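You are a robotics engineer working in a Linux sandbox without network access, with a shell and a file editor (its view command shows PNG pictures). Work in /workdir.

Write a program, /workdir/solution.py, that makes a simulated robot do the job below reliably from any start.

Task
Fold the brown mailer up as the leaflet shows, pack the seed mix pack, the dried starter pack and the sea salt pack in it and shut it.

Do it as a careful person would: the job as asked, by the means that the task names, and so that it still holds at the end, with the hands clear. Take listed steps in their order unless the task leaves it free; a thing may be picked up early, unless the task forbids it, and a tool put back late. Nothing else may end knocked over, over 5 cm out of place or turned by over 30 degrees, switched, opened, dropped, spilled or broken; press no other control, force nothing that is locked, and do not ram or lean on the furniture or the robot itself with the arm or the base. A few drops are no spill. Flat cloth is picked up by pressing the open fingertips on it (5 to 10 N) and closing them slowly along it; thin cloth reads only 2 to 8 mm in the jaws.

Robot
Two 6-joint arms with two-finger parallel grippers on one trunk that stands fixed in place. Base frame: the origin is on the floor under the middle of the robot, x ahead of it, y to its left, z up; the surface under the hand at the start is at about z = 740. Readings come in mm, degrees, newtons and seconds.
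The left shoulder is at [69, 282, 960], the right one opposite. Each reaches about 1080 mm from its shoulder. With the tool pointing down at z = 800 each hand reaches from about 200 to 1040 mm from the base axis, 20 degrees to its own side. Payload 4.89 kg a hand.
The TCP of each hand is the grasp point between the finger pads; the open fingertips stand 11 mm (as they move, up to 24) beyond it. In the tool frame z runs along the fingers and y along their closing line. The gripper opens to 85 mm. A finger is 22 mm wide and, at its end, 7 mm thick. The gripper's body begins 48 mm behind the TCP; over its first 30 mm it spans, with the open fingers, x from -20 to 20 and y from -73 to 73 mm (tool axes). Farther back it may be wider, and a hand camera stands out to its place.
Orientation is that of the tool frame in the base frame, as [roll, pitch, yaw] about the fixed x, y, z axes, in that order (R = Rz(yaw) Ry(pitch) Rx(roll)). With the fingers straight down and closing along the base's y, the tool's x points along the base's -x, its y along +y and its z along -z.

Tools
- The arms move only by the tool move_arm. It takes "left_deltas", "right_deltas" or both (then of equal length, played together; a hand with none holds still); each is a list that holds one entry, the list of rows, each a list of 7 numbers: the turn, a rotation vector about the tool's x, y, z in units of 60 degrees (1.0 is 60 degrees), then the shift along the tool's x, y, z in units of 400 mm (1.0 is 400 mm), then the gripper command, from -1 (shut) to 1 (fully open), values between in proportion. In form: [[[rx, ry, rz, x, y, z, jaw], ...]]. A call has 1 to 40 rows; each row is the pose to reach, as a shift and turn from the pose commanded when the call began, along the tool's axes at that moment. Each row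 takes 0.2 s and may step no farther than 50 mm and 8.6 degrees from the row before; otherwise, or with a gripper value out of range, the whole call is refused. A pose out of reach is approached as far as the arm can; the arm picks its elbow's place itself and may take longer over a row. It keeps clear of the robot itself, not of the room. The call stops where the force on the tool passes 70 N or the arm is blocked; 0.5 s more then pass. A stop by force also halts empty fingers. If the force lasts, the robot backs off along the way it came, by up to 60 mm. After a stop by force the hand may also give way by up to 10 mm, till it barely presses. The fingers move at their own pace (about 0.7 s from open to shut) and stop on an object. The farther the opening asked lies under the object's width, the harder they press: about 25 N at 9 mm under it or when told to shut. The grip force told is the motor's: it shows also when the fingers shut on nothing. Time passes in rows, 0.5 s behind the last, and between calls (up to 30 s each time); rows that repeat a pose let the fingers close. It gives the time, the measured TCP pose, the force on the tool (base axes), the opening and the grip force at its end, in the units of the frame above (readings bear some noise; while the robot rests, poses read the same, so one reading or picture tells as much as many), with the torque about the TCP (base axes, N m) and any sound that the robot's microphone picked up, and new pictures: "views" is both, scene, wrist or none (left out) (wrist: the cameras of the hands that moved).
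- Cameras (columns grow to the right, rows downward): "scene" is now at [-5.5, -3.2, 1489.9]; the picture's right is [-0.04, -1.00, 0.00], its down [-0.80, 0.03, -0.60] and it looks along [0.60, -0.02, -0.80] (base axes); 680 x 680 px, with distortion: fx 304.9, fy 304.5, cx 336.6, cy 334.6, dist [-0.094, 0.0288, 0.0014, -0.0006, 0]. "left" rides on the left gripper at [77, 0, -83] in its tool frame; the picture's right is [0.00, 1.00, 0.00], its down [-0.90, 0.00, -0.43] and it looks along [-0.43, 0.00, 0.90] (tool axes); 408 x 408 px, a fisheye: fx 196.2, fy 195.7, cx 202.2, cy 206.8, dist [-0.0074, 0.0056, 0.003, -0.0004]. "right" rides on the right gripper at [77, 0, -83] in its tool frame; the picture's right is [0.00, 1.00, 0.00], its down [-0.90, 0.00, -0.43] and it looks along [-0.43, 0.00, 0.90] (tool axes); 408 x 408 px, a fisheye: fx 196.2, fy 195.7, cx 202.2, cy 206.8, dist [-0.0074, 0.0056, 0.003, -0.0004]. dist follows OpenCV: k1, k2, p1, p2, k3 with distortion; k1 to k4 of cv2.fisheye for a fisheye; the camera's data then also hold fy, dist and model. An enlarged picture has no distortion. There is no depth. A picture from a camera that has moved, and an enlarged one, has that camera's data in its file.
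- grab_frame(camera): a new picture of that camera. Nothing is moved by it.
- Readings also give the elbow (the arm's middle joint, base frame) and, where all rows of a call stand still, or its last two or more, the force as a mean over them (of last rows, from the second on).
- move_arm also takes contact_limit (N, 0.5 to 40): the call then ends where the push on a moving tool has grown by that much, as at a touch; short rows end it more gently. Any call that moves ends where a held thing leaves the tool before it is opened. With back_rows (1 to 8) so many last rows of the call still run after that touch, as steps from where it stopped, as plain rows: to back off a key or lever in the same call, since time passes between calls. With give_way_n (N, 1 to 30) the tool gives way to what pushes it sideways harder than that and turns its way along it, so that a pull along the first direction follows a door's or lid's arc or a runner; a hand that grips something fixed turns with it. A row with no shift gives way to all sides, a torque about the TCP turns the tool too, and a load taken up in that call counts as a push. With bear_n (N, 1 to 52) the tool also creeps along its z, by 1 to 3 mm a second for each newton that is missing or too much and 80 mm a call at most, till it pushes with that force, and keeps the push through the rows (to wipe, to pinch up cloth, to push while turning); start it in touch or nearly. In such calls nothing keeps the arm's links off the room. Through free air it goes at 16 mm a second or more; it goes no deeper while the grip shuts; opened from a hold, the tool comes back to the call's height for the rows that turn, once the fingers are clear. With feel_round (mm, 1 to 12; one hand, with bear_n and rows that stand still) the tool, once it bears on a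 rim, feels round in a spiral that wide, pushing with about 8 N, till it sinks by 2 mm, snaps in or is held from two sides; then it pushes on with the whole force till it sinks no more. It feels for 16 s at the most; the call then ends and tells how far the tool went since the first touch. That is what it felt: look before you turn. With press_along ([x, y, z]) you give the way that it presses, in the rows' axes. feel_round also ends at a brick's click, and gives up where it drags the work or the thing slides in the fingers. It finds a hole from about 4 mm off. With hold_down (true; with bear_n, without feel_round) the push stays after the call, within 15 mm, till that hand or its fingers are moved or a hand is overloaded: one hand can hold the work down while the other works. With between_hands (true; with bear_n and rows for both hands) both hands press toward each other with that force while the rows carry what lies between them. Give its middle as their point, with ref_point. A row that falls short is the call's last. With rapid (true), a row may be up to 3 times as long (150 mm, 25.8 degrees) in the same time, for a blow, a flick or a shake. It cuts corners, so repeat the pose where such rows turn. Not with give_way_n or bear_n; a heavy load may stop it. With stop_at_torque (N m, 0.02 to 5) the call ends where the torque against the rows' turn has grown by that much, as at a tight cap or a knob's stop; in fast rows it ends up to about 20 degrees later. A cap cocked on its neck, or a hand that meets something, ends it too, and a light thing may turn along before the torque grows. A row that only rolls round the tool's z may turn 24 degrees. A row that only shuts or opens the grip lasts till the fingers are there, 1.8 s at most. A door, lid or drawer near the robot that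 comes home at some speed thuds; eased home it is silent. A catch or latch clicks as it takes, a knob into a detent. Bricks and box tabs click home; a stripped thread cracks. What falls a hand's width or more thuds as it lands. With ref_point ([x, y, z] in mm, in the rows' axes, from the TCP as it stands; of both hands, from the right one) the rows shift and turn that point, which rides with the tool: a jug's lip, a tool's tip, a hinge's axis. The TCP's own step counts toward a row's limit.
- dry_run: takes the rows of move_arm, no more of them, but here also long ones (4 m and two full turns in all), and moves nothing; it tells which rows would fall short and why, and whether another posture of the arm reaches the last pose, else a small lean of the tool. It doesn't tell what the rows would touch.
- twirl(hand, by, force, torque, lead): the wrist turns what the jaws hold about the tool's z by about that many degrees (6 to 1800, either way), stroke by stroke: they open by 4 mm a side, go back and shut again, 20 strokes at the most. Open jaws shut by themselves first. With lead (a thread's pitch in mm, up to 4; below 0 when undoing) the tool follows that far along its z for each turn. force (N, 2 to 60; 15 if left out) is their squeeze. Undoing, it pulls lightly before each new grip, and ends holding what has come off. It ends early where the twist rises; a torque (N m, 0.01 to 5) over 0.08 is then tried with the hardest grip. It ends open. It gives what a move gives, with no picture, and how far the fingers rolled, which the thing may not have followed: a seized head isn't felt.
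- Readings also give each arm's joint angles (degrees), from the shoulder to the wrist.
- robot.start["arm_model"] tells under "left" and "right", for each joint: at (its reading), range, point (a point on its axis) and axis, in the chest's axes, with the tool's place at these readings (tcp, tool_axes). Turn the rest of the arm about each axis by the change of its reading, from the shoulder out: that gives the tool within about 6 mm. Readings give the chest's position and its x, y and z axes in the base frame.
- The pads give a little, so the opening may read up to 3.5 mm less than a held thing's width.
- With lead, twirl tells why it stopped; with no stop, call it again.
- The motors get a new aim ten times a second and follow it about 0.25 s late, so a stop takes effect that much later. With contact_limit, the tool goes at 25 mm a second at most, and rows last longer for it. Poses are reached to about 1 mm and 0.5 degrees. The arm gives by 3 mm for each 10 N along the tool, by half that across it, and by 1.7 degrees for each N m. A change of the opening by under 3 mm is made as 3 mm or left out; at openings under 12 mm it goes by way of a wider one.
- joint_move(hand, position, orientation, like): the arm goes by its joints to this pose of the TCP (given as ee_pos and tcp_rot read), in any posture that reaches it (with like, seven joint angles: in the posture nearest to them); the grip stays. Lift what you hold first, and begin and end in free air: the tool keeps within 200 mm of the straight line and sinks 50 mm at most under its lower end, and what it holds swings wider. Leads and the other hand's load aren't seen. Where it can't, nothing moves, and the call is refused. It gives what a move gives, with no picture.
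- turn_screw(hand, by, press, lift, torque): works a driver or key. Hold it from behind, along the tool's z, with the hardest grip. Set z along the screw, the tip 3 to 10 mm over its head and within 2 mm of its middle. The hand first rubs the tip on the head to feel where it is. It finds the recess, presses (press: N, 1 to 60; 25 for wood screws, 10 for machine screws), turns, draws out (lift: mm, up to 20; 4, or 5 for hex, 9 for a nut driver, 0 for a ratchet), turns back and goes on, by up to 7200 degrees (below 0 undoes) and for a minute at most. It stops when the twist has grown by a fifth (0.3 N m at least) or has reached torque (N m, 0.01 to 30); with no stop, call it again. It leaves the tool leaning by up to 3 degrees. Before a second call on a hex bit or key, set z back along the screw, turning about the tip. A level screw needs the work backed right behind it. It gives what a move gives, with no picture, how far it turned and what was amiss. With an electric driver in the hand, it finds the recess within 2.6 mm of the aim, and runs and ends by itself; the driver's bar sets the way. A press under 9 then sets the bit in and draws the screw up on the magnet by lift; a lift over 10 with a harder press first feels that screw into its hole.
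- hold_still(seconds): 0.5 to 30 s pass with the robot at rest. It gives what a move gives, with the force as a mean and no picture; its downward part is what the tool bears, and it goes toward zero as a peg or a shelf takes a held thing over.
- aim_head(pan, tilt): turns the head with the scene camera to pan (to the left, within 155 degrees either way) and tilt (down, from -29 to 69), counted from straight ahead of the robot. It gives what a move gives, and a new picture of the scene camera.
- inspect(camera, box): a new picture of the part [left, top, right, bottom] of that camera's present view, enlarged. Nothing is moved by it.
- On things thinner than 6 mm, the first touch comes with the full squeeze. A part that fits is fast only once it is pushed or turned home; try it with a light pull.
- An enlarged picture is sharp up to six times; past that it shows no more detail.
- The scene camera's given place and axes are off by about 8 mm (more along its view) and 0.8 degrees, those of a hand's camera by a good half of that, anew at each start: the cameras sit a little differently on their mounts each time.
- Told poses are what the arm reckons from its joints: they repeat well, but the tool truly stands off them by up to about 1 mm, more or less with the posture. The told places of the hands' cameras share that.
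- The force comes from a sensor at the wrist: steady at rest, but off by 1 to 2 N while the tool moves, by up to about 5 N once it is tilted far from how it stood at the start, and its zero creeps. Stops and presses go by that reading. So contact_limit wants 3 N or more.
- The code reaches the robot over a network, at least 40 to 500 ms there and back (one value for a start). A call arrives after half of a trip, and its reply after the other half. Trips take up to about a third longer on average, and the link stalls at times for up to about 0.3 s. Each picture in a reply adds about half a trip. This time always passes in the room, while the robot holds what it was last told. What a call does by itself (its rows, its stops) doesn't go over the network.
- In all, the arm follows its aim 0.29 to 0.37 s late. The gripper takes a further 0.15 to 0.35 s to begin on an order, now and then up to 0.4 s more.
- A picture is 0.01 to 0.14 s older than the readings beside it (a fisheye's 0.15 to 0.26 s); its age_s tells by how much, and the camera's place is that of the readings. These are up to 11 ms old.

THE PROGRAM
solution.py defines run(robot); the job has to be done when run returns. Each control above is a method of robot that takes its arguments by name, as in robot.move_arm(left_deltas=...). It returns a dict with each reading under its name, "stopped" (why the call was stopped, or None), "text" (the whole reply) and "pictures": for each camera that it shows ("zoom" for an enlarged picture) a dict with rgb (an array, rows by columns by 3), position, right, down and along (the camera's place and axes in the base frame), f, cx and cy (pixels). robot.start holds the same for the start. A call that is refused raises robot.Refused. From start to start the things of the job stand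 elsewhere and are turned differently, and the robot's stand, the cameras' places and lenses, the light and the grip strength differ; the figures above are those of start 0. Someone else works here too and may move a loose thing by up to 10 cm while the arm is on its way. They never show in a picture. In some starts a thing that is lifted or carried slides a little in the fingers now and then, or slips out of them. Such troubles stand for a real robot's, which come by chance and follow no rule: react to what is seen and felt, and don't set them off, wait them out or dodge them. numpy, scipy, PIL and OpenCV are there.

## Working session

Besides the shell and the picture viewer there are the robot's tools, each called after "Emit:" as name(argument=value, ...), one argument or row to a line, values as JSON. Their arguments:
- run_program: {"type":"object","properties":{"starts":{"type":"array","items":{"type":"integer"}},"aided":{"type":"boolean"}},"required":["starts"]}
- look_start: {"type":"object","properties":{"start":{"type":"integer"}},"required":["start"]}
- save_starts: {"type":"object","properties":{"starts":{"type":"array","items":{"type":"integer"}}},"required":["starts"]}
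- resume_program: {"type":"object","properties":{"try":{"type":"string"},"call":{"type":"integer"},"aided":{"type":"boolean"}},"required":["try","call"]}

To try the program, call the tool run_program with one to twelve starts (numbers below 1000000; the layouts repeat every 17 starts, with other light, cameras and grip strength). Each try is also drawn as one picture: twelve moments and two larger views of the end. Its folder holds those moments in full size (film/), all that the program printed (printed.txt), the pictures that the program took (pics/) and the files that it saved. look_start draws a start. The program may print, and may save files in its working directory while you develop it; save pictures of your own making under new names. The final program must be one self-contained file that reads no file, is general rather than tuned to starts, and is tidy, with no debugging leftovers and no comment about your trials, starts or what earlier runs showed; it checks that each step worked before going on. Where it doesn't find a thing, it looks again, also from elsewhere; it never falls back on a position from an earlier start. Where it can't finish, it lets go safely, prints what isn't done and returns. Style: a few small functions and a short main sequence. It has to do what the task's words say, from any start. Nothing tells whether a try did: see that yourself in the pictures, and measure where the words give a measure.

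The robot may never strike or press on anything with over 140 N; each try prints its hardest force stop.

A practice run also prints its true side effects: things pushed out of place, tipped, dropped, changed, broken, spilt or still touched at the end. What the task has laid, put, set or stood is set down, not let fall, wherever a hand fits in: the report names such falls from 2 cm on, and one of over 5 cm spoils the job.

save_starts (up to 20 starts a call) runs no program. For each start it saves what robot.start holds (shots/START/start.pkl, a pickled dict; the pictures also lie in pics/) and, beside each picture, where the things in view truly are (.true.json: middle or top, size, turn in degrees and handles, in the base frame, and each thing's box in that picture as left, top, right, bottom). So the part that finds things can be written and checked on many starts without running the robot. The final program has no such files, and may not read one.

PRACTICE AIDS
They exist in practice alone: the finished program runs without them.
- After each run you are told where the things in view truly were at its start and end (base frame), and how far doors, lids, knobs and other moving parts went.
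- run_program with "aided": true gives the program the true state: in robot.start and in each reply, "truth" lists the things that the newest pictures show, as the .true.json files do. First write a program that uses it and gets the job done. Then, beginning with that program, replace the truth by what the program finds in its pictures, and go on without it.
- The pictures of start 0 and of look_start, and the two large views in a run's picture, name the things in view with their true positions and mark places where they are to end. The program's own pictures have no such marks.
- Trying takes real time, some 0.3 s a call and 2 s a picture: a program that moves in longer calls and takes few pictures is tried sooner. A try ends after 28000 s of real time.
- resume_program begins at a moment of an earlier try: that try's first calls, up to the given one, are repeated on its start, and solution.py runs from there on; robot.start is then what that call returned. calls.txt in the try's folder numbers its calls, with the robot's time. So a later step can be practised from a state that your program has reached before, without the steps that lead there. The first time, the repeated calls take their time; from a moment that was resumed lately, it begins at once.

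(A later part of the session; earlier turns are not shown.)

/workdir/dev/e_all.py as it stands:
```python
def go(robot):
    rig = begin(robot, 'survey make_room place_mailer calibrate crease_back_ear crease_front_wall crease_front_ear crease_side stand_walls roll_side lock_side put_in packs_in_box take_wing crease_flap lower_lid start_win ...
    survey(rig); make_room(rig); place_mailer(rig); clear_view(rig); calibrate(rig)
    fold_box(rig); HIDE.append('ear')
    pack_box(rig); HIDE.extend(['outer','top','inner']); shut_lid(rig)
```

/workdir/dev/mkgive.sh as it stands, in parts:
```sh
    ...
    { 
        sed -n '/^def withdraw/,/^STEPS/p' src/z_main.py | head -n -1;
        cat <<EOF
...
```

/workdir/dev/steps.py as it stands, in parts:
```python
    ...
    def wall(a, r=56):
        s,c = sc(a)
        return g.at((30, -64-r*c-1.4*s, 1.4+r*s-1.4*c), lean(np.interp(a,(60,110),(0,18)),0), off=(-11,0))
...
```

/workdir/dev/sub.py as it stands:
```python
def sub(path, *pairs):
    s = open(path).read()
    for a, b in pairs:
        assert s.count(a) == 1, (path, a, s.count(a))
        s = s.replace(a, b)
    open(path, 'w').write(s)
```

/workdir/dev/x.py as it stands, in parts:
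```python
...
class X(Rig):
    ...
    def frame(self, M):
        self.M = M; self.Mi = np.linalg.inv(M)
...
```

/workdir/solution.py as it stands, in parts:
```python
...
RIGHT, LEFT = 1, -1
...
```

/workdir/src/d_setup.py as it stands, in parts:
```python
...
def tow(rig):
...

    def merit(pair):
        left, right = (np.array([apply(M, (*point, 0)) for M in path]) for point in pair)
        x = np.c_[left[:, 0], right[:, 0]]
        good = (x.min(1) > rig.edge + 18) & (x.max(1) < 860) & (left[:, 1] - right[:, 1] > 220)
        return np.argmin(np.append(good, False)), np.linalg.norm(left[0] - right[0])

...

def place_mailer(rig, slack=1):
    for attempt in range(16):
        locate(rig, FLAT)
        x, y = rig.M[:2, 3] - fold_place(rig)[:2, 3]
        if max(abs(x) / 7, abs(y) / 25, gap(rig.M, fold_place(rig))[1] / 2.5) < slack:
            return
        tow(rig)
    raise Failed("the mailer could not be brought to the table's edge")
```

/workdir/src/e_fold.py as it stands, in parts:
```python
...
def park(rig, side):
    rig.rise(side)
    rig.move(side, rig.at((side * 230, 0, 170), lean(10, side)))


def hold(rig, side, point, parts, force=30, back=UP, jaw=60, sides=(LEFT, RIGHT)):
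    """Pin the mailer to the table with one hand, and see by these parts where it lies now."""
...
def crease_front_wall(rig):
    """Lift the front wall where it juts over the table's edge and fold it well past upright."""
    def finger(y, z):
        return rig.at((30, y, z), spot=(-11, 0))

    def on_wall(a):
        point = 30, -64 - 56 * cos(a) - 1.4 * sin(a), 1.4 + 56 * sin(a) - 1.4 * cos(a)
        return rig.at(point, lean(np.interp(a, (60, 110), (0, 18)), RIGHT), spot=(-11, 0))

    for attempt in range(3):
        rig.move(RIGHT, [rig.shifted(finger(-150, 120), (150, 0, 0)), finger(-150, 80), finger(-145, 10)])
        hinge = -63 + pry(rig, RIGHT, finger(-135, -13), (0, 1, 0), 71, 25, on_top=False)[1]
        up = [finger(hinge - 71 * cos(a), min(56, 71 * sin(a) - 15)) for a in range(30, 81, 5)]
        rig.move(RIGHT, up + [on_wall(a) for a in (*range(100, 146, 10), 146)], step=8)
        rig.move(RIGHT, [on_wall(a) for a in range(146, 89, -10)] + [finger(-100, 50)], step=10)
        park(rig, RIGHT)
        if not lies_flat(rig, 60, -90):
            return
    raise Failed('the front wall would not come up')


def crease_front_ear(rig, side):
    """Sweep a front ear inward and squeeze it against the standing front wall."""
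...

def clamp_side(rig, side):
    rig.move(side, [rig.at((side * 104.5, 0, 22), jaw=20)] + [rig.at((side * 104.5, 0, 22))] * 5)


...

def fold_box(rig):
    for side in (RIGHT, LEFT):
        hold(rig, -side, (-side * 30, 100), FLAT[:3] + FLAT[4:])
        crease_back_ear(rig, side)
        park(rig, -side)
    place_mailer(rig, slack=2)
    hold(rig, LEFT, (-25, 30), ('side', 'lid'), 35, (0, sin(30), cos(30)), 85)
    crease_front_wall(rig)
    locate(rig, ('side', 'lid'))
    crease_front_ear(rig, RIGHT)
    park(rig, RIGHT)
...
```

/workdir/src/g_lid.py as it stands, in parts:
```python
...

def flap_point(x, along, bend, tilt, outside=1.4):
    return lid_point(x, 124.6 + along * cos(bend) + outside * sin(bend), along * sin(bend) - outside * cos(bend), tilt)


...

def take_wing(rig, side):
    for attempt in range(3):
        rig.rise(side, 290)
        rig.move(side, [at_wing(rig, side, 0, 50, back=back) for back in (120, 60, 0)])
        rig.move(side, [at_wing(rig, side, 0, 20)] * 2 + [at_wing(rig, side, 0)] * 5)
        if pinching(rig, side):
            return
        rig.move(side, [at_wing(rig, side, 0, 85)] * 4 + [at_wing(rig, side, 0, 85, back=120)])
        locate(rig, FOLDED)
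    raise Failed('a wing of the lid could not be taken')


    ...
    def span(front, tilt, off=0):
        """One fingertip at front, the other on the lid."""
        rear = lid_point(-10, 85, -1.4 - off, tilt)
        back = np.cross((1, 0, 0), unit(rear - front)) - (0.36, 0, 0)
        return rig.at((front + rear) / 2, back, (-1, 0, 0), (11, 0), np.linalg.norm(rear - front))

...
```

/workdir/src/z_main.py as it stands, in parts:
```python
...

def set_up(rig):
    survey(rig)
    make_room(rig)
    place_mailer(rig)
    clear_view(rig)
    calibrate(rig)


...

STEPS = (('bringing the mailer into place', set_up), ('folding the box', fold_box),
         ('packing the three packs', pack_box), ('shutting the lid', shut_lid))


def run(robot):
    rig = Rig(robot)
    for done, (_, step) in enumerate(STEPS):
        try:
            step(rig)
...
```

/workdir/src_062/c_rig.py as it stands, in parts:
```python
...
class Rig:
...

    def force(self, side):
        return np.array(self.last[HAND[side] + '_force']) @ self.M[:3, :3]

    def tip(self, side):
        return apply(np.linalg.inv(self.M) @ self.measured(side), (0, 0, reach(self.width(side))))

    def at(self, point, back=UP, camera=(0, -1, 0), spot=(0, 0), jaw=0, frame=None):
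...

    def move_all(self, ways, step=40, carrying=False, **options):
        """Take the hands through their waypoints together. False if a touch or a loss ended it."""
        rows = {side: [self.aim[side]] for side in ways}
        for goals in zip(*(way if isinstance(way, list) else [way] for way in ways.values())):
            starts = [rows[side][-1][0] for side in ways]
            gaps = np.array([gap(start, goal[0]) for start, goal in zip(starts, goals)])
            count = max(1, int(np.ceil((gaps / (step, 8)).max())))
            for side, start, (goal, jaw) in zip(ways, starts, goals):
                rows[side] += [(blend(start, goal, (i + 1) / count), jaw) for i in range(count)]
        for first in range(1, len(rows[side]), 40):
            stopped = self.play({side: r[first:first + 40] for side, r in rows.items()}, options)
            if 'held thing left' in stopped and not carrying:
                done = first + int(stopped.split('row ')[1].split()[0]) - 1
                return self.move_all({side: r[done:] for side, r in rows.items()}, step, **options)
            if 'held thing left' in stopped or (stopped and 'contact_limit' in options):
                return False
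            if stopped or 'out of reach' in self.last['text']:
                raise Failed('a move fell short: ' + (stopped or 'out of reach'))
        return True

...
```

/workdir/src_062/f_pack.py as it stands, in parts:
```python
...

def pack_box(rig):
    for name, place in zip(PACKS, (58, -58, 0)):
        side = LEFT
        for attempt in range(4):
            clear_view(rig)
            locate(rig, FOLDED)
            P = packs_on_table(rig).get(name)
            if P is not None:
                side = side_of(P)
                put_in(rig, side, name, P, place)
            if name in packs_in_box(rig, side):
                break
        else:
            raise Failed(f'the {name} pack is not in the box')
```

```bash
cd /workdir && cp -r src src_067 && python3 - <<'EOF'
import sys; sys.path.insert(0, 'dev')
from sub import sub
sub('src/c_rig.py',
    ('''    def move_all(self, ways, step=40, carrying=False, **options):
        """Take the hands through their waypoints together. False if a touch or a loss ended it."""
        rows = {side: [self.aim[side]] for side in ways}
''', '''    def rows(self, ways, step):
        """The hands' ways cut into rows no longer than step, as many for one hand as for the other."""
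        rows = {side: [self.aim[side]] for side in ways}
'''),
    ('''        for first in range(1, len(rows[side]), 40):
''', '''        return {side: r[1:] for side, r in rows.items()}

    def move_all(self, ways, step=40, carrying=False, **options):
        """Take the hands through their waypoints together. False if a touch or a loss ended it."""
        rows = self.rows(ways, step)
        for first in range(0, max(map(len, rows.values())), 40):
'''),
    ('''    def force(self, side):
''', '''    def force(self, side):
        """The force on the hand, in the mailer's axes."""
'''),
    ('''    def tip(self, side):
''', '''    def tip(self, side):
        """The point between the fingertips, in the mailer's frame."""
'''))
sub('src/d_setup.py',
    ('''def place_mailer(rig, slack=1):
''', '''def place_mailer(rig, slack=1):
    """Tow the flat mailer till it lies at the folding place."""
'''),
    ('''    def merit(pair):
''', '''    def merit(pair):
        """How many poses two points of the mailer stay on the table, in reach and apart; and their span."""
'''))
sub('src/e_fold.py',
    ('''def clamp_side(rig, side):
''', '''def clamp_side(rig, side):
    """Hold the box by a locked side wall."""
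'''),
    ('''def fold_box(rig):
    for side in (RIGHT, LEFT):
''', '''def crease_ends(rig):
    """Crease the front wall and the four ears, so that they stay up by themselves."""
    for side in (RIGHT, LEFT):
'''),
    ('''    park(rig, RIGHT)
    hold(rig, LEFT, (-20, 0), ('side', 'lid'))
''', '''    park(rig, RIGHT)


def fold_sides(rig):
    """Stand the front and back walls up, then roll and lock the right side over them, then the left."""
    hold(rig, LEFT, (-20, 0), ('side', 'lid'))
'''))
sub('src/f_pack.py',
    ('''def pack_box(rig):
''', '''def pack_box(rig):
    """Lay the packs side by side in the box, and see that each has arrived."""
'''))
sub('src/g_lid.py',
    ('''def flap_point(x, along, bend, tilt, outside=1.4):
''', '''def flap_point(x, along, bend, tilt, outside=1.4):
    """A point of the tuck flap, this far along it from the lid, the flap bent forward."""
'''),
    ('''def take_wing(rig, side):
''', '''def take_wing(rig, side):
    """Pinch a wing of the upright lid."""
'''))
sub('src/z_main.py',
    ('''def set_up(rig):
''', '''def set_up(rig):
    """Find the mailer, clear the packs out of its way and bring it to the table's edge."""
'''),
    ('''STEPS = (('bringing the mailer into place', set_up), ('folding the box', fold_box),
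         ('packing the three packs', pack_box), ('shutting the lid', shut_lid))
''', '''STEPS = (
    ('bringing the mailer into place', set_up),
    ('creasing the front wall and the ears', crease_ends),
    ('folding and locking the sides', fold_sides),
    ('packing the three packs', pack_box),
    ('shutting the lid', shut_lid),
)
'''))
sub('dev/e_all.py', ('fold_box(rig)', 'crease_ends(rig); fold_sides(rig)'), ('lock_side put_in', 'lock_side level_side put_in'))
EOF
dev/f.sh; python3 -m pyflakes solution.py 2>&1 | head; awk 'length > 120 {print FNR": "length}' solution.py; grep -n '#' solution.py; python3 -c "
import importlib.util as u; s=u.spec_from_file_location('s','solution.py'); m=u.module_from_spec(s); s.loader.exec_module(m); print('imports ok')"; rm -rf __pycache__; cp solution.py sol_068.py
```

```text
1063 solution.py
python3.13: No module named pyflakes
21:# The right half of the mailer's outline, anticlockwise: (height, corners). The left half mirrors it.
36:# name: (colour channel of its rim, length, width)
49:# ---------------------------------------------------------------- geometry
99:# ---------------------------------------------------------------- vision
270:# ---------------------------------------------------------------- the robot
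394:# ---------------------------------------------------------------- finding the things
470:# ---------------------------------------------------------------- handling the packs
545:# ---------------------------------------------------------------- turning the flat mailer
602:# ---------------------------------------------------------------- folding the box
841:# ---------------------------------------------------------------- packing
890:# ---------------------------------------------------------------- shutting the lid
1021:# ---------------------------------------------------------------- the job
imports ok
```

Emit:
run_program(
  starts=[100,101,102,103,104,105],
  aided=false,
)

```text
start 100: the program ran to its end; ended at 800 s after 374 calls; force stops 0; side effects: none; picture: runs/068_start100/film.png
truly, at the start (base frame, mm): brown mailer middle [775.0, 163.0, 741.0], turned 138.0 degrees; seed mix pack middle [936.0, 391.0, 748.0], turned -22.0 degrees; brown mailer inside top [772.0, 160.0, 743.0], turned 138.0 degrees; dried starter pack middle [669.0, 458.0, 748.0], turned -127.0 degrees; sea salt pack middle [729.0, -255.0, 748.0], turned -101.0 degrees; brown mailer right inner wall middle [610.0, 310.0, 741.0], turned to 0.0 degrees (shut 90.0, open 0.0); brown mailer right wall top middle [638.0, 284.0, 741.0], turned to 0.0 degrees (shut 90.0, open 0.0); brown mailer right outer wall middle [667.0, 258.0, 741.0], turned to 0.0 degrees (shut 90.0, open 0.0); brown mailer right front ear middle [740.0, 325.0, 741.0], turned to -0.0 degrees (shut 90.0, open 0.0); brown mailer right back ear middle [610.0, 178.0, 741.0], turned to 0.0 degrees (shut 90.0, open 0.0); brown mailer tuck flap middle [582.0, -55.0, 741.0], turned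 to -0.0 degrees (shut 90.0, open 0.0); brown mailer lid middle [644.0, 15.0, 741.0], turned to -0.0 degrees (shut 90.0, open 0.0); brown mailer left lid wing middle [736.0, -67.0, 741.0], turned to 0.0 degrees (shut 90.0, open 0.0); brown mailer right lid wing middle [551.0, 97.0, 741.0], turned to 0.0 degrees (shut 90.0, open 0.0); brown mailer front wall middle [841.0, 237.0, 741.0], turned to 0.0 degrees (shut 90.0, open 0.0); brown mailer back wall middle [709.0, 88.0, 741.0], turned to -0.0 degrees (shut 90.0, open 0.0)
truly, at the end (base frame, mm): brown mailer middle [618.0, 7.0, 741.0], turned -94.0 degrees; seed mix pack middle [618.0, -53.0, 751.0], turned -4.0 degrees; brown mailer inside top [622.0, 7.0, 743.0], turned -94.0 degrees; dried starter pack middle [625.0, 66.0, 751.0], turned 176.0 degrees; sea salt pack middle [620.0, 7.0, 751.0], turned 177.0 degrees; brown mailer left wall top middle [626.0, 112.0, 812.0], turned to 93.3 degrees (shut 90.0, open 0.0); brown mailer right wall top middle [611.0, -98.0, 812.0], turned to 93.1 degrees (shut 90.0, open 0.0); brown mailer left outer wall middle [626.0, 116.0, 777.0], turned to 89.6 degrees (shut 90.0, open 0.0); brown mailer right outer wall middle [611.0, -101.0, 777.0], turned to 89.6 degrees (shut 90.0, open 0.0); brown mailer left lid wing middle [626.0, 104.0, 783.0], turned to 89.2 degrees (shut 90.0, open 0.0); brown mailer right lid wing middle [613.0, -90.0, 783.0], turned to 89.2 degrees (shut 90.0, open 0.0); brown mailer left inner wall middle [625.0, 108.0, 777.0], turned to 86.1 degrees (shut 90.0, open 0.0); brown mailer right inner wall middle [612.0, -94.0, 777.0], turned to 86.3 degrees (shut 90.0, open 0.0); brown mailer left front ear middle [590.0, 115.0, 776.0], turned to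 89.6 degrees (shut 90.0, open 0.0); brown mailer right front ear middle [576.0, -95.0, 776.0], turned to 89.6 degrees (shut 90.0, open 0.0); brown mailer lid middle [619.0, 7.0, 810.0], turned to 91.0 degrees (shut 90.0, open 0.0)
truly, parts that move: brown mailer right inner wall turns from 90 (shut) to 0 (open) degrees: 0 at the start, 0 to 111 on the way, 86.3 at the end; brown mailer right wall top turns from 90 (shut) to 0 (open) degrees: 0 at the start, -0.1 to 94.2 on the way, 93.1 at the end; brown mailer right outer wall turns from 90 (shut) to 0 (open) degrees: 0 at the start, 0 to 92.1 on the way, 89.6 at the end; brown mailer right front ear turns from 90 (shut) to 0 (open) degrees: -0 at the start, -9.2 to 167.8 on the way, 89.6 at the end; brown mailer right back ear turns from 90 (shut) to 0 (open) degrees: 0 at the start, 0 to 172 on the way, 89.6 at the end; brown mailer tuck flap turns from 90 (shut) to 0 (open) degrees: -0 at the start, -0 to 111.2 on the way, 88.6 at the end; brown mailer lid turns from 90 (shut) to 0 (open) degrees: -0 at the start, -2.3 to 91.1 on the way, 91 at the end; brown mailer left lid wing turns from 90 (shut) to 0 (open) degrees: 0 at the start, -0.5 to 90.9 on the way, 89.2 at the end
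The mailer is folded, packed and shut.

start 101: the program ran to its end; ended at 772 s after 363 calls; force stops 0; side effects: none; picture: runs/068_start101/film.png
truly, at the start (base frame, mm): brown mailer middle [594.0, 31.0, 741.0], turned -71.0 degrees; seed mix pack middle [739.0, 330.0, 748.0], turned 149.0 degrees; brown mailer inside top [598.0, 33.0, 743.0], turned -71.0 degrees; dried starter pack middle [469.0, 411.0, 748.0], turned 17.0 degrees; sea salt pack middle [512.0, -295.0, 748.0], turned 105.0 degrees; brown mailer left inner wall middle [523.0, 241.0, 741.0], turned to 0.0 degrees (shut 90.0, open 0.0); brown mailer right front ear middle [544.0, -127.0, 741.0], turned to -0.0 degrees (shut 90.0, open 0.0); brown mailer left wall top middle [536.0, 205.0, 741.0], turned to 0.0 degrees (shut 90.0, open 0.0); brown mailer right outer wall middle [640.0, -105.0, 741.0], turned to 0.0 degrees (shut 90.0, open 0.0); brown mailer right wall top middle [653.0, -142.0, 741.0], turned to 0.0 degrees (shut 90.0, open 0.0); brown mailer right inner wall middle [665.0, -178.0, 741.0], turned to 0.0 degrees (shut 90.0, open 0.0); brown mailer front wall middle [500.0, 0.0, 741.0], turned to 0.0 degrees (shut 90.0, open 0.0); brown mailer left outer wall middle [548.0, 168.0, 741.0], turned to 0.0 degrees (shut 90.0, open 0.0); brown mailer left back ear middle [644.0, 190.0, 741.0], turned to 0.0 degrees (shut 90.0, open 0.0); brown mailer left front ear middle [458.0, 127.0, 741.0], turned to -0.0 degrees (shut 90.0, open 0.0); brown mailer right back ear middle [730.0, -64.0, 741.0], turned to 0.0 degrees (shut 90.0, open 0.0)
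truly, at the end (base frame, mm): brown mailer middle [591.0, 3.0, 741.0], turned -89.0 degrees; seed mix pack middle [592.0, -56.0, 751.0], turned -179.0 degrees; dried starter pack middle [591.0, 63.0, 751.0], turned 1.0 degrees; sea salt pack middle [591.0, 4.0, 751.0], turned -179.0 degrees; brown mailer left wall top middle [590.0, 108.0, 812.0], turned to 93.1 degrees (shut 90.0, open 0.0); brown mailer right wall top middle [592.0, -102.0, 812.0], turned to 92.9 degrees (shut 90.0, open 0.0); brown mailer left outer wall middle [590.0, 112.0, 777.0], turned to 89.6 degrees (shut 90.0, open 0.0); brown mailer right outer wall middle [592.0, -105.0, 777.0], turned to 89.6 degrees (shut 90.0, open 0.0); brown mailer left lid wing middle [590.0, 101.0, 784.0], turned to 89.1 degrees (shut 90.0, open 0.0); brown mailer right lid wing middle [592.0, -95.0, 784.0], turned to 88.5 degrees (shut 90.0, open 0.0); brown mailer left inner wall middle [590.0, 105.0, 777.0], turned to 86.4 degrees (shut 90.0, open 0.0); brown mailer left front ear middle [554.0, 108.0, 776.0], turned to 89.6 degrees (shut 90.0, open 0.0); brown mailer right inner wall middle [592.0, -99.0, 777.0], turned to 87.1 degrees (shut 90.0, open 0.0); brown mailer right front ear middle [556.0, -102.0, 776.0], turned to 89.6 degrees (shut 90.0, open 0.0); brown mailer lid middle [591.0, 3.0, 811.0], turned to 90.6 degrees (shut 90.0, open 0.0); brown mailer tuck flap middle [529.0, 2.0, 777.0], turned to 89.1 degrees (shut 90.0, open 0.0)
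truly, parts that move: brown mailer left inner wall turns from 90 (shut) to 0 (open) degrees: 0 at the start, 0 to 125.2 on the way, 86.4 at the end; brown mailer right front ear turns from 90 (shut) to 0 (open) degrees: -0 at the start, -10.1 to 171.3 on the way, 89.6 at the end; brown mailer left wall top turns from 90 (shut) to 0 (open) degrees: 0 at the start, -0.1 to 94.2 on the way, 93.1 at the end; brown mailer right outer wall turns from 90 (shut) to 0 (open) degrees: 0 at the start, 0 to 92.5 on the way, 89.6 at the end; brown mailer right wall top turns from 90 (shut) to 0 (open) degrees: 0 at the start, -0.2 to 94.1 on the way, 92.9 at the end; brown mailer right inner wall turns from 90 (shut) to 0 (open) degrees: 0 at the start, 0 to 121.6 on the way, 87.1 at the end; brown mailer front wall turns from 90 (shut) to 0 (open) degrees: 0 at the start, 0 to 140.5 on the way, 89.2 at the end; brown mailer left outer wall turns from 90 (shut) to 0 (open) degrees: 0 at the start, 0 to 90.5 on the way, 89.6 at the end
The mailer is folded, packed and shut.

start 102: the program ran to its end; ended at 794 s after 356 calls; force stops 0; side effects: none; picture: runs/068_start102/film.png
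truly, at the start (base frame, mm): brown mailer middle [648.0, 32.0, 741.0], turned -101.0 degrees; seed mix pack middle [888.0, 271.0, 748.0], turned -126.0 degrees; brown mailer inside top [652.0, 31.0, 743.0], turned -101.0 degrees; dried starter pack middle [587.0, 361.0, 748.0], turned -53.0 degrees; sea salt pack middle [667.0, -329.0, 748.0], turned -10.0 degrees; brown mailer right inner wall middle [608.0, -185.0, 741.0], turned to 0.0 degrees (shut 90.0, open 0.0); brown mailer right wall top middle [615.0, -148.0, 741.0], turned to 0.0 degrees (shut 90.0, open 0.0); brown mailer right outer wall middle [622.0, -109.0, 741.0], turned to 0.0 degrees (shut 90.0, open 0.0); brown mailer right back ear middle [720.0, -117.0, 741.0], turned to 0.0 degrees (shut 90.0, open 0.0); brown mailer left inner wall middle [689.0, 249.0, 741.0], turned to 0.0 degrees (shut 90.0, open 0.0); brown mailer left wall top middle [682.0, 212.0, 741.0], turned to 0.0 degrees (shut 90.0, open 0.0); brown mailer right lid wing middle [820.0, -126.0, 741.0], turned to 0.0 degrees (shut 90.0, open 0.0); brown mailer left front ear middle [576.0, 182.0, 741.0], turned to -0.0 degrees (shut 90.0, open 0.0); brown mailer left outer wall middle [675.0, 174.0, 741.0], turned to 0.0 degrees (shut 90.0, open 0.0); brown mailer right front ear middle [527.0, -81.0, 741.0], turned to -0.0 degrees (shut 90.0, open 0.0); brown mailer left back ear middle [769.0, 146.0, 741.0], turned to 0.0 degrees (shut 90.0, open 0.0)
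truly, at the end (base frame, mm): brown mailer middle [618.0, 1.0, 741.0], turned -90.0 degrees; seed mix pack middle [621.0, -61.0, 751.0], turned -179.0 degrees; brown mailer inside top [622.0, 1.0, 743.0], turned -90.0 degrees; dried starter pack middle [621.0, 59.0, 751.0], turned 0.0 degrees; sea salt pack middle [620.0, -1.0, 751.0], turned 0.0 degrees; brown mailer right wall top middle [617.0, -104.0, 812.0], turned to 92.9 degrees (shut 90.0, open 0.0); brown mailer left wall top middle [618.0, 106.0, 812.0], turned to 93.2 degrees (shut 90.0, open 0.0); brown mailer right outer wall middle [617.0, -108.0, 777.0], turned to 89.6 degrees (shut 90.0, open 0.0); brown mailer left outer wall middle [618.0, 109.0, 777.0], turned to 89.6 degrees (shut 90.0, open 0.0); brown mailer right lid wing middle [618.0, -97.0, 784.0], turned to 88.8 degrees (shut 90.0, open 0.0); brown mailer left lid wing middle [619.0, 98.0, 784.0], turned to 89.1 degrees (shut 90.0, open 0.0); brown mailer right inner wall middle [617.0, -101.0, 777.0], turned to 86.9 degrees (shut 90.0, open 0.0); brown mailer left inner wall middle [618.0, 102.0, 777.0], turned to 86.2 degrees (shut 90.0, open 0.0); brown mailer right front ear middle [582.0, -104.0, 776.0], turned to 89.6 degrees (shut 90.0, open 0.0); brown mailer left front ear middle [583.0, 106.0, 776.0], turned to 89.6 degrees (shut 90.0, open 0.0); brown mailer lid middle [618.0, 1.0, 811.0], turned to 90.2 degrees (shut 90.0, open 0.0)
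truly, parts that move: brown mailer right inner wall turns from 90 (shut) to 0 (open) degrees: 0 at the start, 0 to 122.5 on the way, 86.9 at the end; brown mailer right wall top turns from 90 (shut) to 0 (open) degrees: 0 at the start, -0.1 to 94.1 on the way, 92.9 at the end; brown mailer right outer wall turns from 90 (shut) to 0 (open) degrees: 0 at the start, 0 to 90.7 on the way, 89.6 at the end; brown mailer right back ear turns from 90 (shut) to 0 (open) degrees: 0 at the start, 0 to 172 on the way, 89.6 at the end; brown mailer left inner wall turns from 90 (shut) to 0 (open) degrees: 0 at the start, 0 to 107.7 on the way, 86.2 at the end; brown mailer left wall top turns from 90 (shut) to 0 (open) degrees: 0 at the start, -0.1 to 94.3 on the way, 93.2 at the end; brown mailer right lid wing turns from 90 (shut) to 0 (open) degrees: 0 at the start, 0 to 90.4 on the way, 88.8 at the end; brown mailer left front ear turns from 90 (shut) to 0 (open) degrees: -0 at the start, -5.6 to 169.8 on the way, 89.6 at the end
The mailer is folded, packed and shut.

start 103: the program ran to its end; ended at 738 s after 342 calls; force stops 0; side effects: none; picture: runs/068_start103/film.png
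truly, at the start (base frame, mm): brown mailer middle [559.0, 138.0, 741.0], turned -96.0 degrees; seed mix pack middle [793.0, 505.0, 748.0], turned 172.0 degrees; brown mailer inside top [563.0, 138.0, 743.0], turned -96.0 degrees; dried starter pack middle [757.0, 361.0, 748.0], turned -119.0 degrees; sea salt pack middle [638.0, -229.0, 748.0], turned 150.0 degrees; brown mailer right inner wall middle [534.0, -81.0, 741.0], turned to 0.0 degrees (shut 90.0, open 0.0); brown mailer right wall top middle [539.0, -43.0, 741.0], turned to 0.0 degrees (shut 90.0, open 0.0); brown mailer left inner wall middle [584.0, 358.0, 741.0], turned to 0.0 degrees (shut 90.0, open 0.0); brown mailer right back ear middle [642.0, -6.0, 741.0], turned to 0.0 degrees (shut 90.0, open 0.0); brown mailer right outer wall middle [543.0, -5.0, 741.0], turned to 0.0 degrees (shut 90.0, open 0.0); brown mailer left wall top middle [579.0, 320.0, 741.0], turned to 0.0 degrees (shut 90.0, open 0.0); brown mailer left outer wall middle [575.0, 281.0, 741.0], turned to 0.0 degrees (shut 90.0, open 0.0); brown mailer left front ear middle [476.0, 282.0, 741.0], turned to -0.0 degrees (shut 90.0, open 0.0); brown mailer right lid wing middle [742.0, -7.0, 741.0], turned to 0.0 degrees (shut 90.0, open 0.0); brown mailer right front ear middle [446.0, 16.0, 741.0], turned to -0.0 degrees (shut 90.0, open 0.0); brown mailer left back ear middle [672.0, 260.0, 741.0], turned to 0.0 degrees (shut 90.0, open 0.0)
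truly, at the end (base frame, mm): brown mailer middle [591.0, 2.0, 741.0], turned -91.0 degrees; seed mix pack middle [592.0, -58.0, 751.0], turned 180.0 degrees; brown mailer inside top [595.0, 2.0, 743.0], turned -91.0 degrees; dried starter pack middle [593.0, 60.0, 751.0], turned -180.0 degrees; sea salt pack middle [591.0, 1.0, 751.0], turned -180.0 degrees; brown mailer right wall top middle [590.0, -103.0, 812.0], turned to 92.0 degrees (shut 90.0, open 0.0); brown mailer left wall top middle [593.0, 107.0, 812.0], turned to 93.0 degrees (shut 90.0, open 0.0); brown mailer right outer wall middle [590.0, -107.0, 777.0], turned to 89.6 degrees (shut 90.0, open 0.0); brown mailer left outer wall middle [593.0, 110.0, 777.0], turned to 89.6 degrees (shut 90.0, open 0.0); brown mailer right lid wing middle [590.0, -96.0, 785.0], turned to 88.7 degrees (shut 90.0, open 0.0); brown mailer left lid wing middle [593.0, 99.0, 785.0], turned to 89.1 degrees (shut 90.0, open 0.0); brown mailer right inner wall middle [590.0, -100.0, 777.0], turned to 87.9 degrees (shut 90.0, open 0.0); brown mailer left inner wall middle [593.0, 103.0, 777.0], turned to 86.4 degrees (shut 90.0, open 0.0); brown mailer lid middle [591.0, 2.0, 811.0], turned to 90.1 degrees (shut 90.0, open 0.0); brown mailer tuck flap middle [530.0, 3.0, 778.0], turned to 89.6 degrees (shut 90.0, open 0.0); brown mailer back wall middle [654.0, 1.0, 777.0], turned to 91.1 degrees (shut 90.0, open 0.0)
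truly, parts that move: brown mailer right inner wall turns from 90 (shut) to 0 (open) degrees: 0 at the start, 0 to 122.7 on the way, 87.9 at the end; brown mailer right wall top turns from 90 (shut) to 0 (open) degrees: 0 at the start, -0.9 to 93 on the way, 92 at the end; brown mailer left inner wall turns from 90 (shut) to 0 (open) degrees: 0 at the start, 0 to 119.5 on the way, 86.4 at the end; brown mailer right back ear turns from 90 (shut) to 0 (open) degrees: 0 at the start, 0 to 172 on the way, 89.6 at the end; brown mailer right outer wall turns from 90 (shut) to 0 (open) degrees: 0 at the start, 0 to 92.6 on the way, 89.6 at the end; brown mailer left wall top turns from 90 (shut) to 0 (open) degrees: 0 at the start, -0.1 to 94.2 on the way, 93 at the end; brown mailer left outer wall turns from 90 (shut) to 0 (open) degrees: 0 at the start, 0 to 90.4 on the way, 89.6 at the end; brown mailer left front ear turns from 90 (shut) to 0 (open) degrees: -0 at the start, -10.1 to 168.6 on the way, 89.6 at the end
The mailer is folded, packed and shut.

start 104: the program ran to its end; ended at 778 s after 385 calls; force stops 0; side effects: none; picture: runs/068_start104/film.png
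truly, at the start (base frame, mm): brown mailer middle [689.0, 163.0, 741.0], turned 126.0 degrees; seed mix pack middle [760.0, 433.0, 748.0], turned -134.0 degrees; brown mailer inside top [686.0, 161.0, 743.0], turned 126.0 degrees; dried starter pack middle [639.0, 492.0, 748.0], turned 89.0 degrees; sea salt pack middle [631.0, -284.0, 748.0], turned -17.0 degrees; brown mailer right inner wall middle [558.0, 342.0, 741.0], turned to 0.0 degrees (shut 90.0, open 0.0); brown mailer right wall top middle [581.0, 311.0, 741.0], turned to 0.0 degrees (shut 90.0, open 0.0); brown mailer right front ear middle [689.0, 329.0, 741.0], turned to -0.0 degrees (shut 90.0, open 0.0); brown mailer right outer wall middle [604.0, 280.0, 741.0], turned to 0.0 degrees (shut 90.0, open 0.0); brown mailer left lid wing middle [602.0, -53.0, 741.0], turned to 0.0 degrees (shut 90.0, open 0.0); brown mailer lid middle [530.0, 47.0, 741.0], turned to -0.0 degrees (shut 90.0, open 0.0); brown mailer tuck flap middle [453.0, -9.0, 741.0], turned to -0.0 degrees (shut 90.0, open 0.0); brown mailer left back ear middle [689.0, -2.0, 741.0], turned to 0.0 degrees (shut 90.0, open 0.0); brown mailer back wall middle [608.0, 105.0, 741.0], turned to -0.0 degrees (shut 90.0, open 0.0); brown mailer right back ear middle [531.0, 214.0, 741.0], turned to 0.0 degrees (shut 90.0, open 0.0); brown mailer right lid wing middle [456.0, 147.0, 741.0], turned to 0.0 degrees (shut 90.0, open 0.0)
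truly, at the end (base frame, mm): brown mailer middle [591.0, 1.0, 741.0], turned -92.0 degrees; seed mix pack middle [592.0, -60.0, 751.0], turned 179.0 degrees; brown mailer inside top [595.0, 1.0, 743.0], turned -92.0 degrees; dried starter pack middle [594.0, 60.0, 751.0], turned 178.0 degrees; sea salt pack middle [594.0, 0.0, 751.0], turned -2.0 degrees; brown mailer left wall top middle [594.0, 106.0, 812.0], turned to 92.9 degrees (shut 90.0, open 0.0); brown mailer right wall top middle [588.0, -104.0, 812.0], turned to 92.9 degrees (shut 90.0, open 0.0); brown mailer left outer wall middle [594.0, 109.0, 777.0], turned to 89.6 degrees (shut 90.0, open 0.0); brown mailer right outer wall middle [588.0, -108.0, 777.0], turned to 89.6 degrees (shut 90.0, open 0.0); brown mailer left lid wing middle [594.0, 98.0, 784.0], turned to 88.8 degrees (shut 90.0, open 0.0); brown mailer right lid wing middle [588.0, -97.0, 784.0], turned to 88.8 degrees (shut 90.0, open 0.0); brown mailer left inner wall middle [594.0, 102.0, 777.0], turned to 86.9 degrees (shut 90.0, open 0.0); brown mailer right inner wall middle [588.0, -101.0, 777.0], turned to 86.8 degrees (shut 90.0, open 0.0); brown mailer lid middle [591.0, 1.0, 811.0], turned to 90.5 degrees (shut 90.0, open 0.0); brown mailer tuck flap middle [529.0, 3.0, 777.0], turned to 89.2 degrees (shut 90.0, open 0.0); brown mailer front wall middle [526.0, 3.0, 777.0], turned to 89.2 degrees (shut 90.0, open 0.0)
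truly, parts that move: brown mailer right inner wall turns from 90 (shut) to 0 (open) degrees: 0 at the start, 0 to 122.5 on the way, 86.8 at the end; brown mailer right wall top turns from 90 (shut) to 0 (open) degrees: 0 at the start, -0.8 to 94.1 on the way, 92.9 at the end; brown mailer right front ear turns from 90 (shut) to 0 (open) degrees: -0 at the start, -10.7 to 168.8 on the way, 89.6 at the end; brown mailer right outer wall turns from 90 (shut) to 0 (open) degrees: 0 at the start, 0 to 91.9 on the way, 89.6 at the end; brown mailer left lid wing turns from 90 (shut) to 0 (open) degrees: 0 at the start, -0.8 to 90.8 on the way, 88.8 at the end; brown mailer lid turns from 90 (shut) to 0 (open) degrees: -0 at the start, -2.3 to 90.5 on the way, 90.5 at the end; brown mailer tuck flap turns from 90 (shut) to 0 (open) degrees: -0 at the start, -0 to 110.7 on the way, 89.2 at the end; brown mailer left back ear turns from 90 (shut) to 0 (open) degrees: 0 at the start, 0 to 172 on the way, 89.6 at the end
The mailer is folded, packed and shut.

start 105: the program ran to its end; ended at 784 s after 344 calls; force stops 0; side effects: none; picture: runs/068_start105/film.png
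truly, at the start (base frame, mm): brown mailer middle [728.0, 29.0, 741.0], turned -148.0 degrees; seed mix pack middle [689.0, 352.0, 748.0], turned 12.0 degrees; brown mailer inside top [730.0, 26.0, 743.0], turned -148.0 degrees; dried starter pack middle [678.0, 498.0, 748.0], turned 152.0 degrees; sea salt pack middle [638.0, -339.0, 748.0], turned -85.0 degrees; brown mailer right inner wall middle [541.0, -89.0, 741.0], turned to 0.0 degrees (shut 90.0, open 0.0); brown mailer right wall top middle [573.0, -69.0, 741.0], turned to 0.0 degrees (shut 90.0, open 0.0); brown mailer right back ear middle [667.0, -125.0, 741.0], turned to 0.0 degrees (shut 90.0, open 0.0); brown mailer right outer wall middle [606.0, -48.0, 741.0], turned to 0.0 degrees (shut 90.0, open 0.0); brown mailer right lid wing middle [729.0, -205.0, 741.0], turned to 0.0 degrees (shut 90.0, open 0.0); brown mailer right front ear middle [563.0, 41.0, 741.0], turned to -0.0 degrees (shut 90.0, open 0.0); brown mailer back wall middle [781.0, -55.0, 741.0], turned to -0.0 degrees (shut 90.0, open 0.0); brown mailer lid middle [833.0, -138.0, 741.0], turned to -0.0 degrees (shut 90.0, open 0.0); brown mailer front wall middle [675.0, 113.0, 741.0], turned to 0.0 degrees (shut 90.0, open 0.0); brown mailer tuck flap middle [884.0, -218.0, 741.0], turned to -0.0 degrees (shut 90.0, open 0.0); brown mailer left front ear middle [789.0, 183.0, 741.0], turned to -0.0 degrees (shut 90.0, open 0.0)
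truly, at the end (base frame, mm): brown mailer middle [622.0, 1.0, 741.0], turned -91.0 degrees; seed mix pack middle [622.0, -61.0, 751.0], turned -1.0 degrees; brown mailer inside top [626.0, 0.0, 743.0], turned -91.0 degrees; dried starter pack middle [624.0, 58.0, 751.0], turned 178.0 degrees; sea salt pack middle [624.0, -1.0, 751.0], turned -1.0 degrees; brown mailer right wall top middle [619.0, -105.0, 812.0], turned to 93.0 degrees (shut 90.0, open 0.0); brown mailer left wall top middle [624.0, 106.0, 812.0], turned to 92.9 degrees (shut 90.0, open 0.0); brown mailer right outer wall middle [619.0, -108.0, 777.0], turned to 89.6 degrees (shut 90.0, open 0.0); brown mailer left outer wall middle [624.0, 109.0, 777.0], turned to 89.6 degrees (shut 90.0, open 0.0); brown mailer right lid wing middle [620.0, -97.0, 783.0], turned to 88.9 degrees (shut 90.0, open 0.0); brown mailer left lid wing middle [625.0, 98.0, 783.0], turned to 88.6 degrees (shut 90.0, open 0.0); brown mailer right inner wall middle [619.0, -101.0, 777.0], turned to 86.7 degrees (shut 90.0, open 0.0); brown mailer left inner wall middle [624.0, 102.0, 777.0], turned to 87.0 degrees (shut 90.0, open 0.0); brown mailer right front ear middle [584.0, -104.0, 776.0], turned to 89.6 degrees (shut 90.0, open 0.0); brown mailer left front ear middle [589.0, 107.0, 776.0], turned to 89.6 degrees (shut 90.0, open 0.0); brown mailer lid middle [622.0, 1.0, 810.0], turned to 91.0 degrees (shut 90.0, open 0.0)
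truly, parts that move: brown mailer right inner wall turns from 90 (shut) to 0 (open) degrees: 0 at the start, 0 to 122.1 on the way, 86.7 at the end; brown mailer right wall top turns from 90 (shut) to 0 (open) degrees: 0 at the start, -0.1 to 94.2 on the way, 93 at the end; brown mailer right back ear turns from 90 (shut) to 0 (open) degrees: 0 at the start, 0 to 171.8 on the way, 89.6 at the end; brown mailer right outer wall turns from 90 (shut) to 0 (open) degrees: 0 at the start, 0 to 91.5 on the way, 89.6 at the end; brown mailer right lid wing turns from 90 (shut) to 0 (open) degrees: 0 at the start, -0.9 to 92.3 on the way, 88.9 at the end; brown mailer right front ear turns from 90 (shut) to 0 (open) degrees: -0 at the start, -9.1 to 169.9 on the way, 89.6 at the end; brown mailer back wall turns from 90 (shut) to 0 (open) degrees: -0 at the start, -0 to 91.1 on the way, 91.1 at the end; brown mailer lid turns from 90 (shut) to 0 (open) degrees: -0 at the start, -3.3 to 91 on the way, 91 at the end
The mailer is folded, packed and shut.
```

```bash
cd /workdir
ls runs/068_start100/film runs/068_start100/pics | head -30; ls runs/068_start100/pics | tail -8; grep -c . runs/068_start10*/calls.txt
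```

```text
runs/068_start100/film:
00_0s.png
01_26s.png
02_66s.png
03_95s.png
04_138s.png
05_180s.png
06_253s.png
07_327s.png
08_453s.png
09_561s.png
10_736s.png
11_800s.png

runs/068_start100/pics:
000_left.json
000_left.png
000_right.json
000_right.png
000_scene.json
000_scene.png
002_scene.json
002_scene.png
003_zoom.json
003_zoom.png
004_zoom.json
004_zoom.png
007_right.json
007_right.png
009_right.json
379_right.json
379_right.png
383_zoom.json
383_zoom.png
416_left.json
416_left.png
421_right.json
421_right.png
runs/068_start100/calls.txt:374
runs/068_start101/calls.txt:363
runs/068_start102/calls.txt:356
runs/068_start103/calls.txt:342
runs/068_start104/calls.txt:385
runs/068_start105/calls.txt:344
```

```bash
cd /workdir && cat > dev/ends.py <<'EOF'
import sys, glob
from PIL import Image, ImageDraw
runs = sorted(sum((glob.glob('/workdir/runs/%s*' % a) for a in sys.argv[1:]), []))
S = 250
W = Image.new('RGB', (S * len(runs), S * 2))
for i, d in enumerate(runs):
    hand = sorted(glob.glob(d + '/pics/*_left.png') + glob.glob(d + '/pics/*_right.png'), key=lambda f: int(f.split('/')[-1].split('_')[0]))
    for j, f in enumerate((hand[-3], hand[-1])):
        im = Image.open(f).convert('RGB').crop((50, 30, 360, 340)).resize((S, S), Image.LANCZOS)
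        ImageDraw.Draw(im).text((3, 3), d.split('_')[-1] + ' ' + f.split('/')[-1], fill=(255, 255, 0))
        W.paste(im, (i * S, j * S))
W.save('/workdir/pics/s.png')
EOF
python3 dev/ends.py 068
```

```text
(no output)
```

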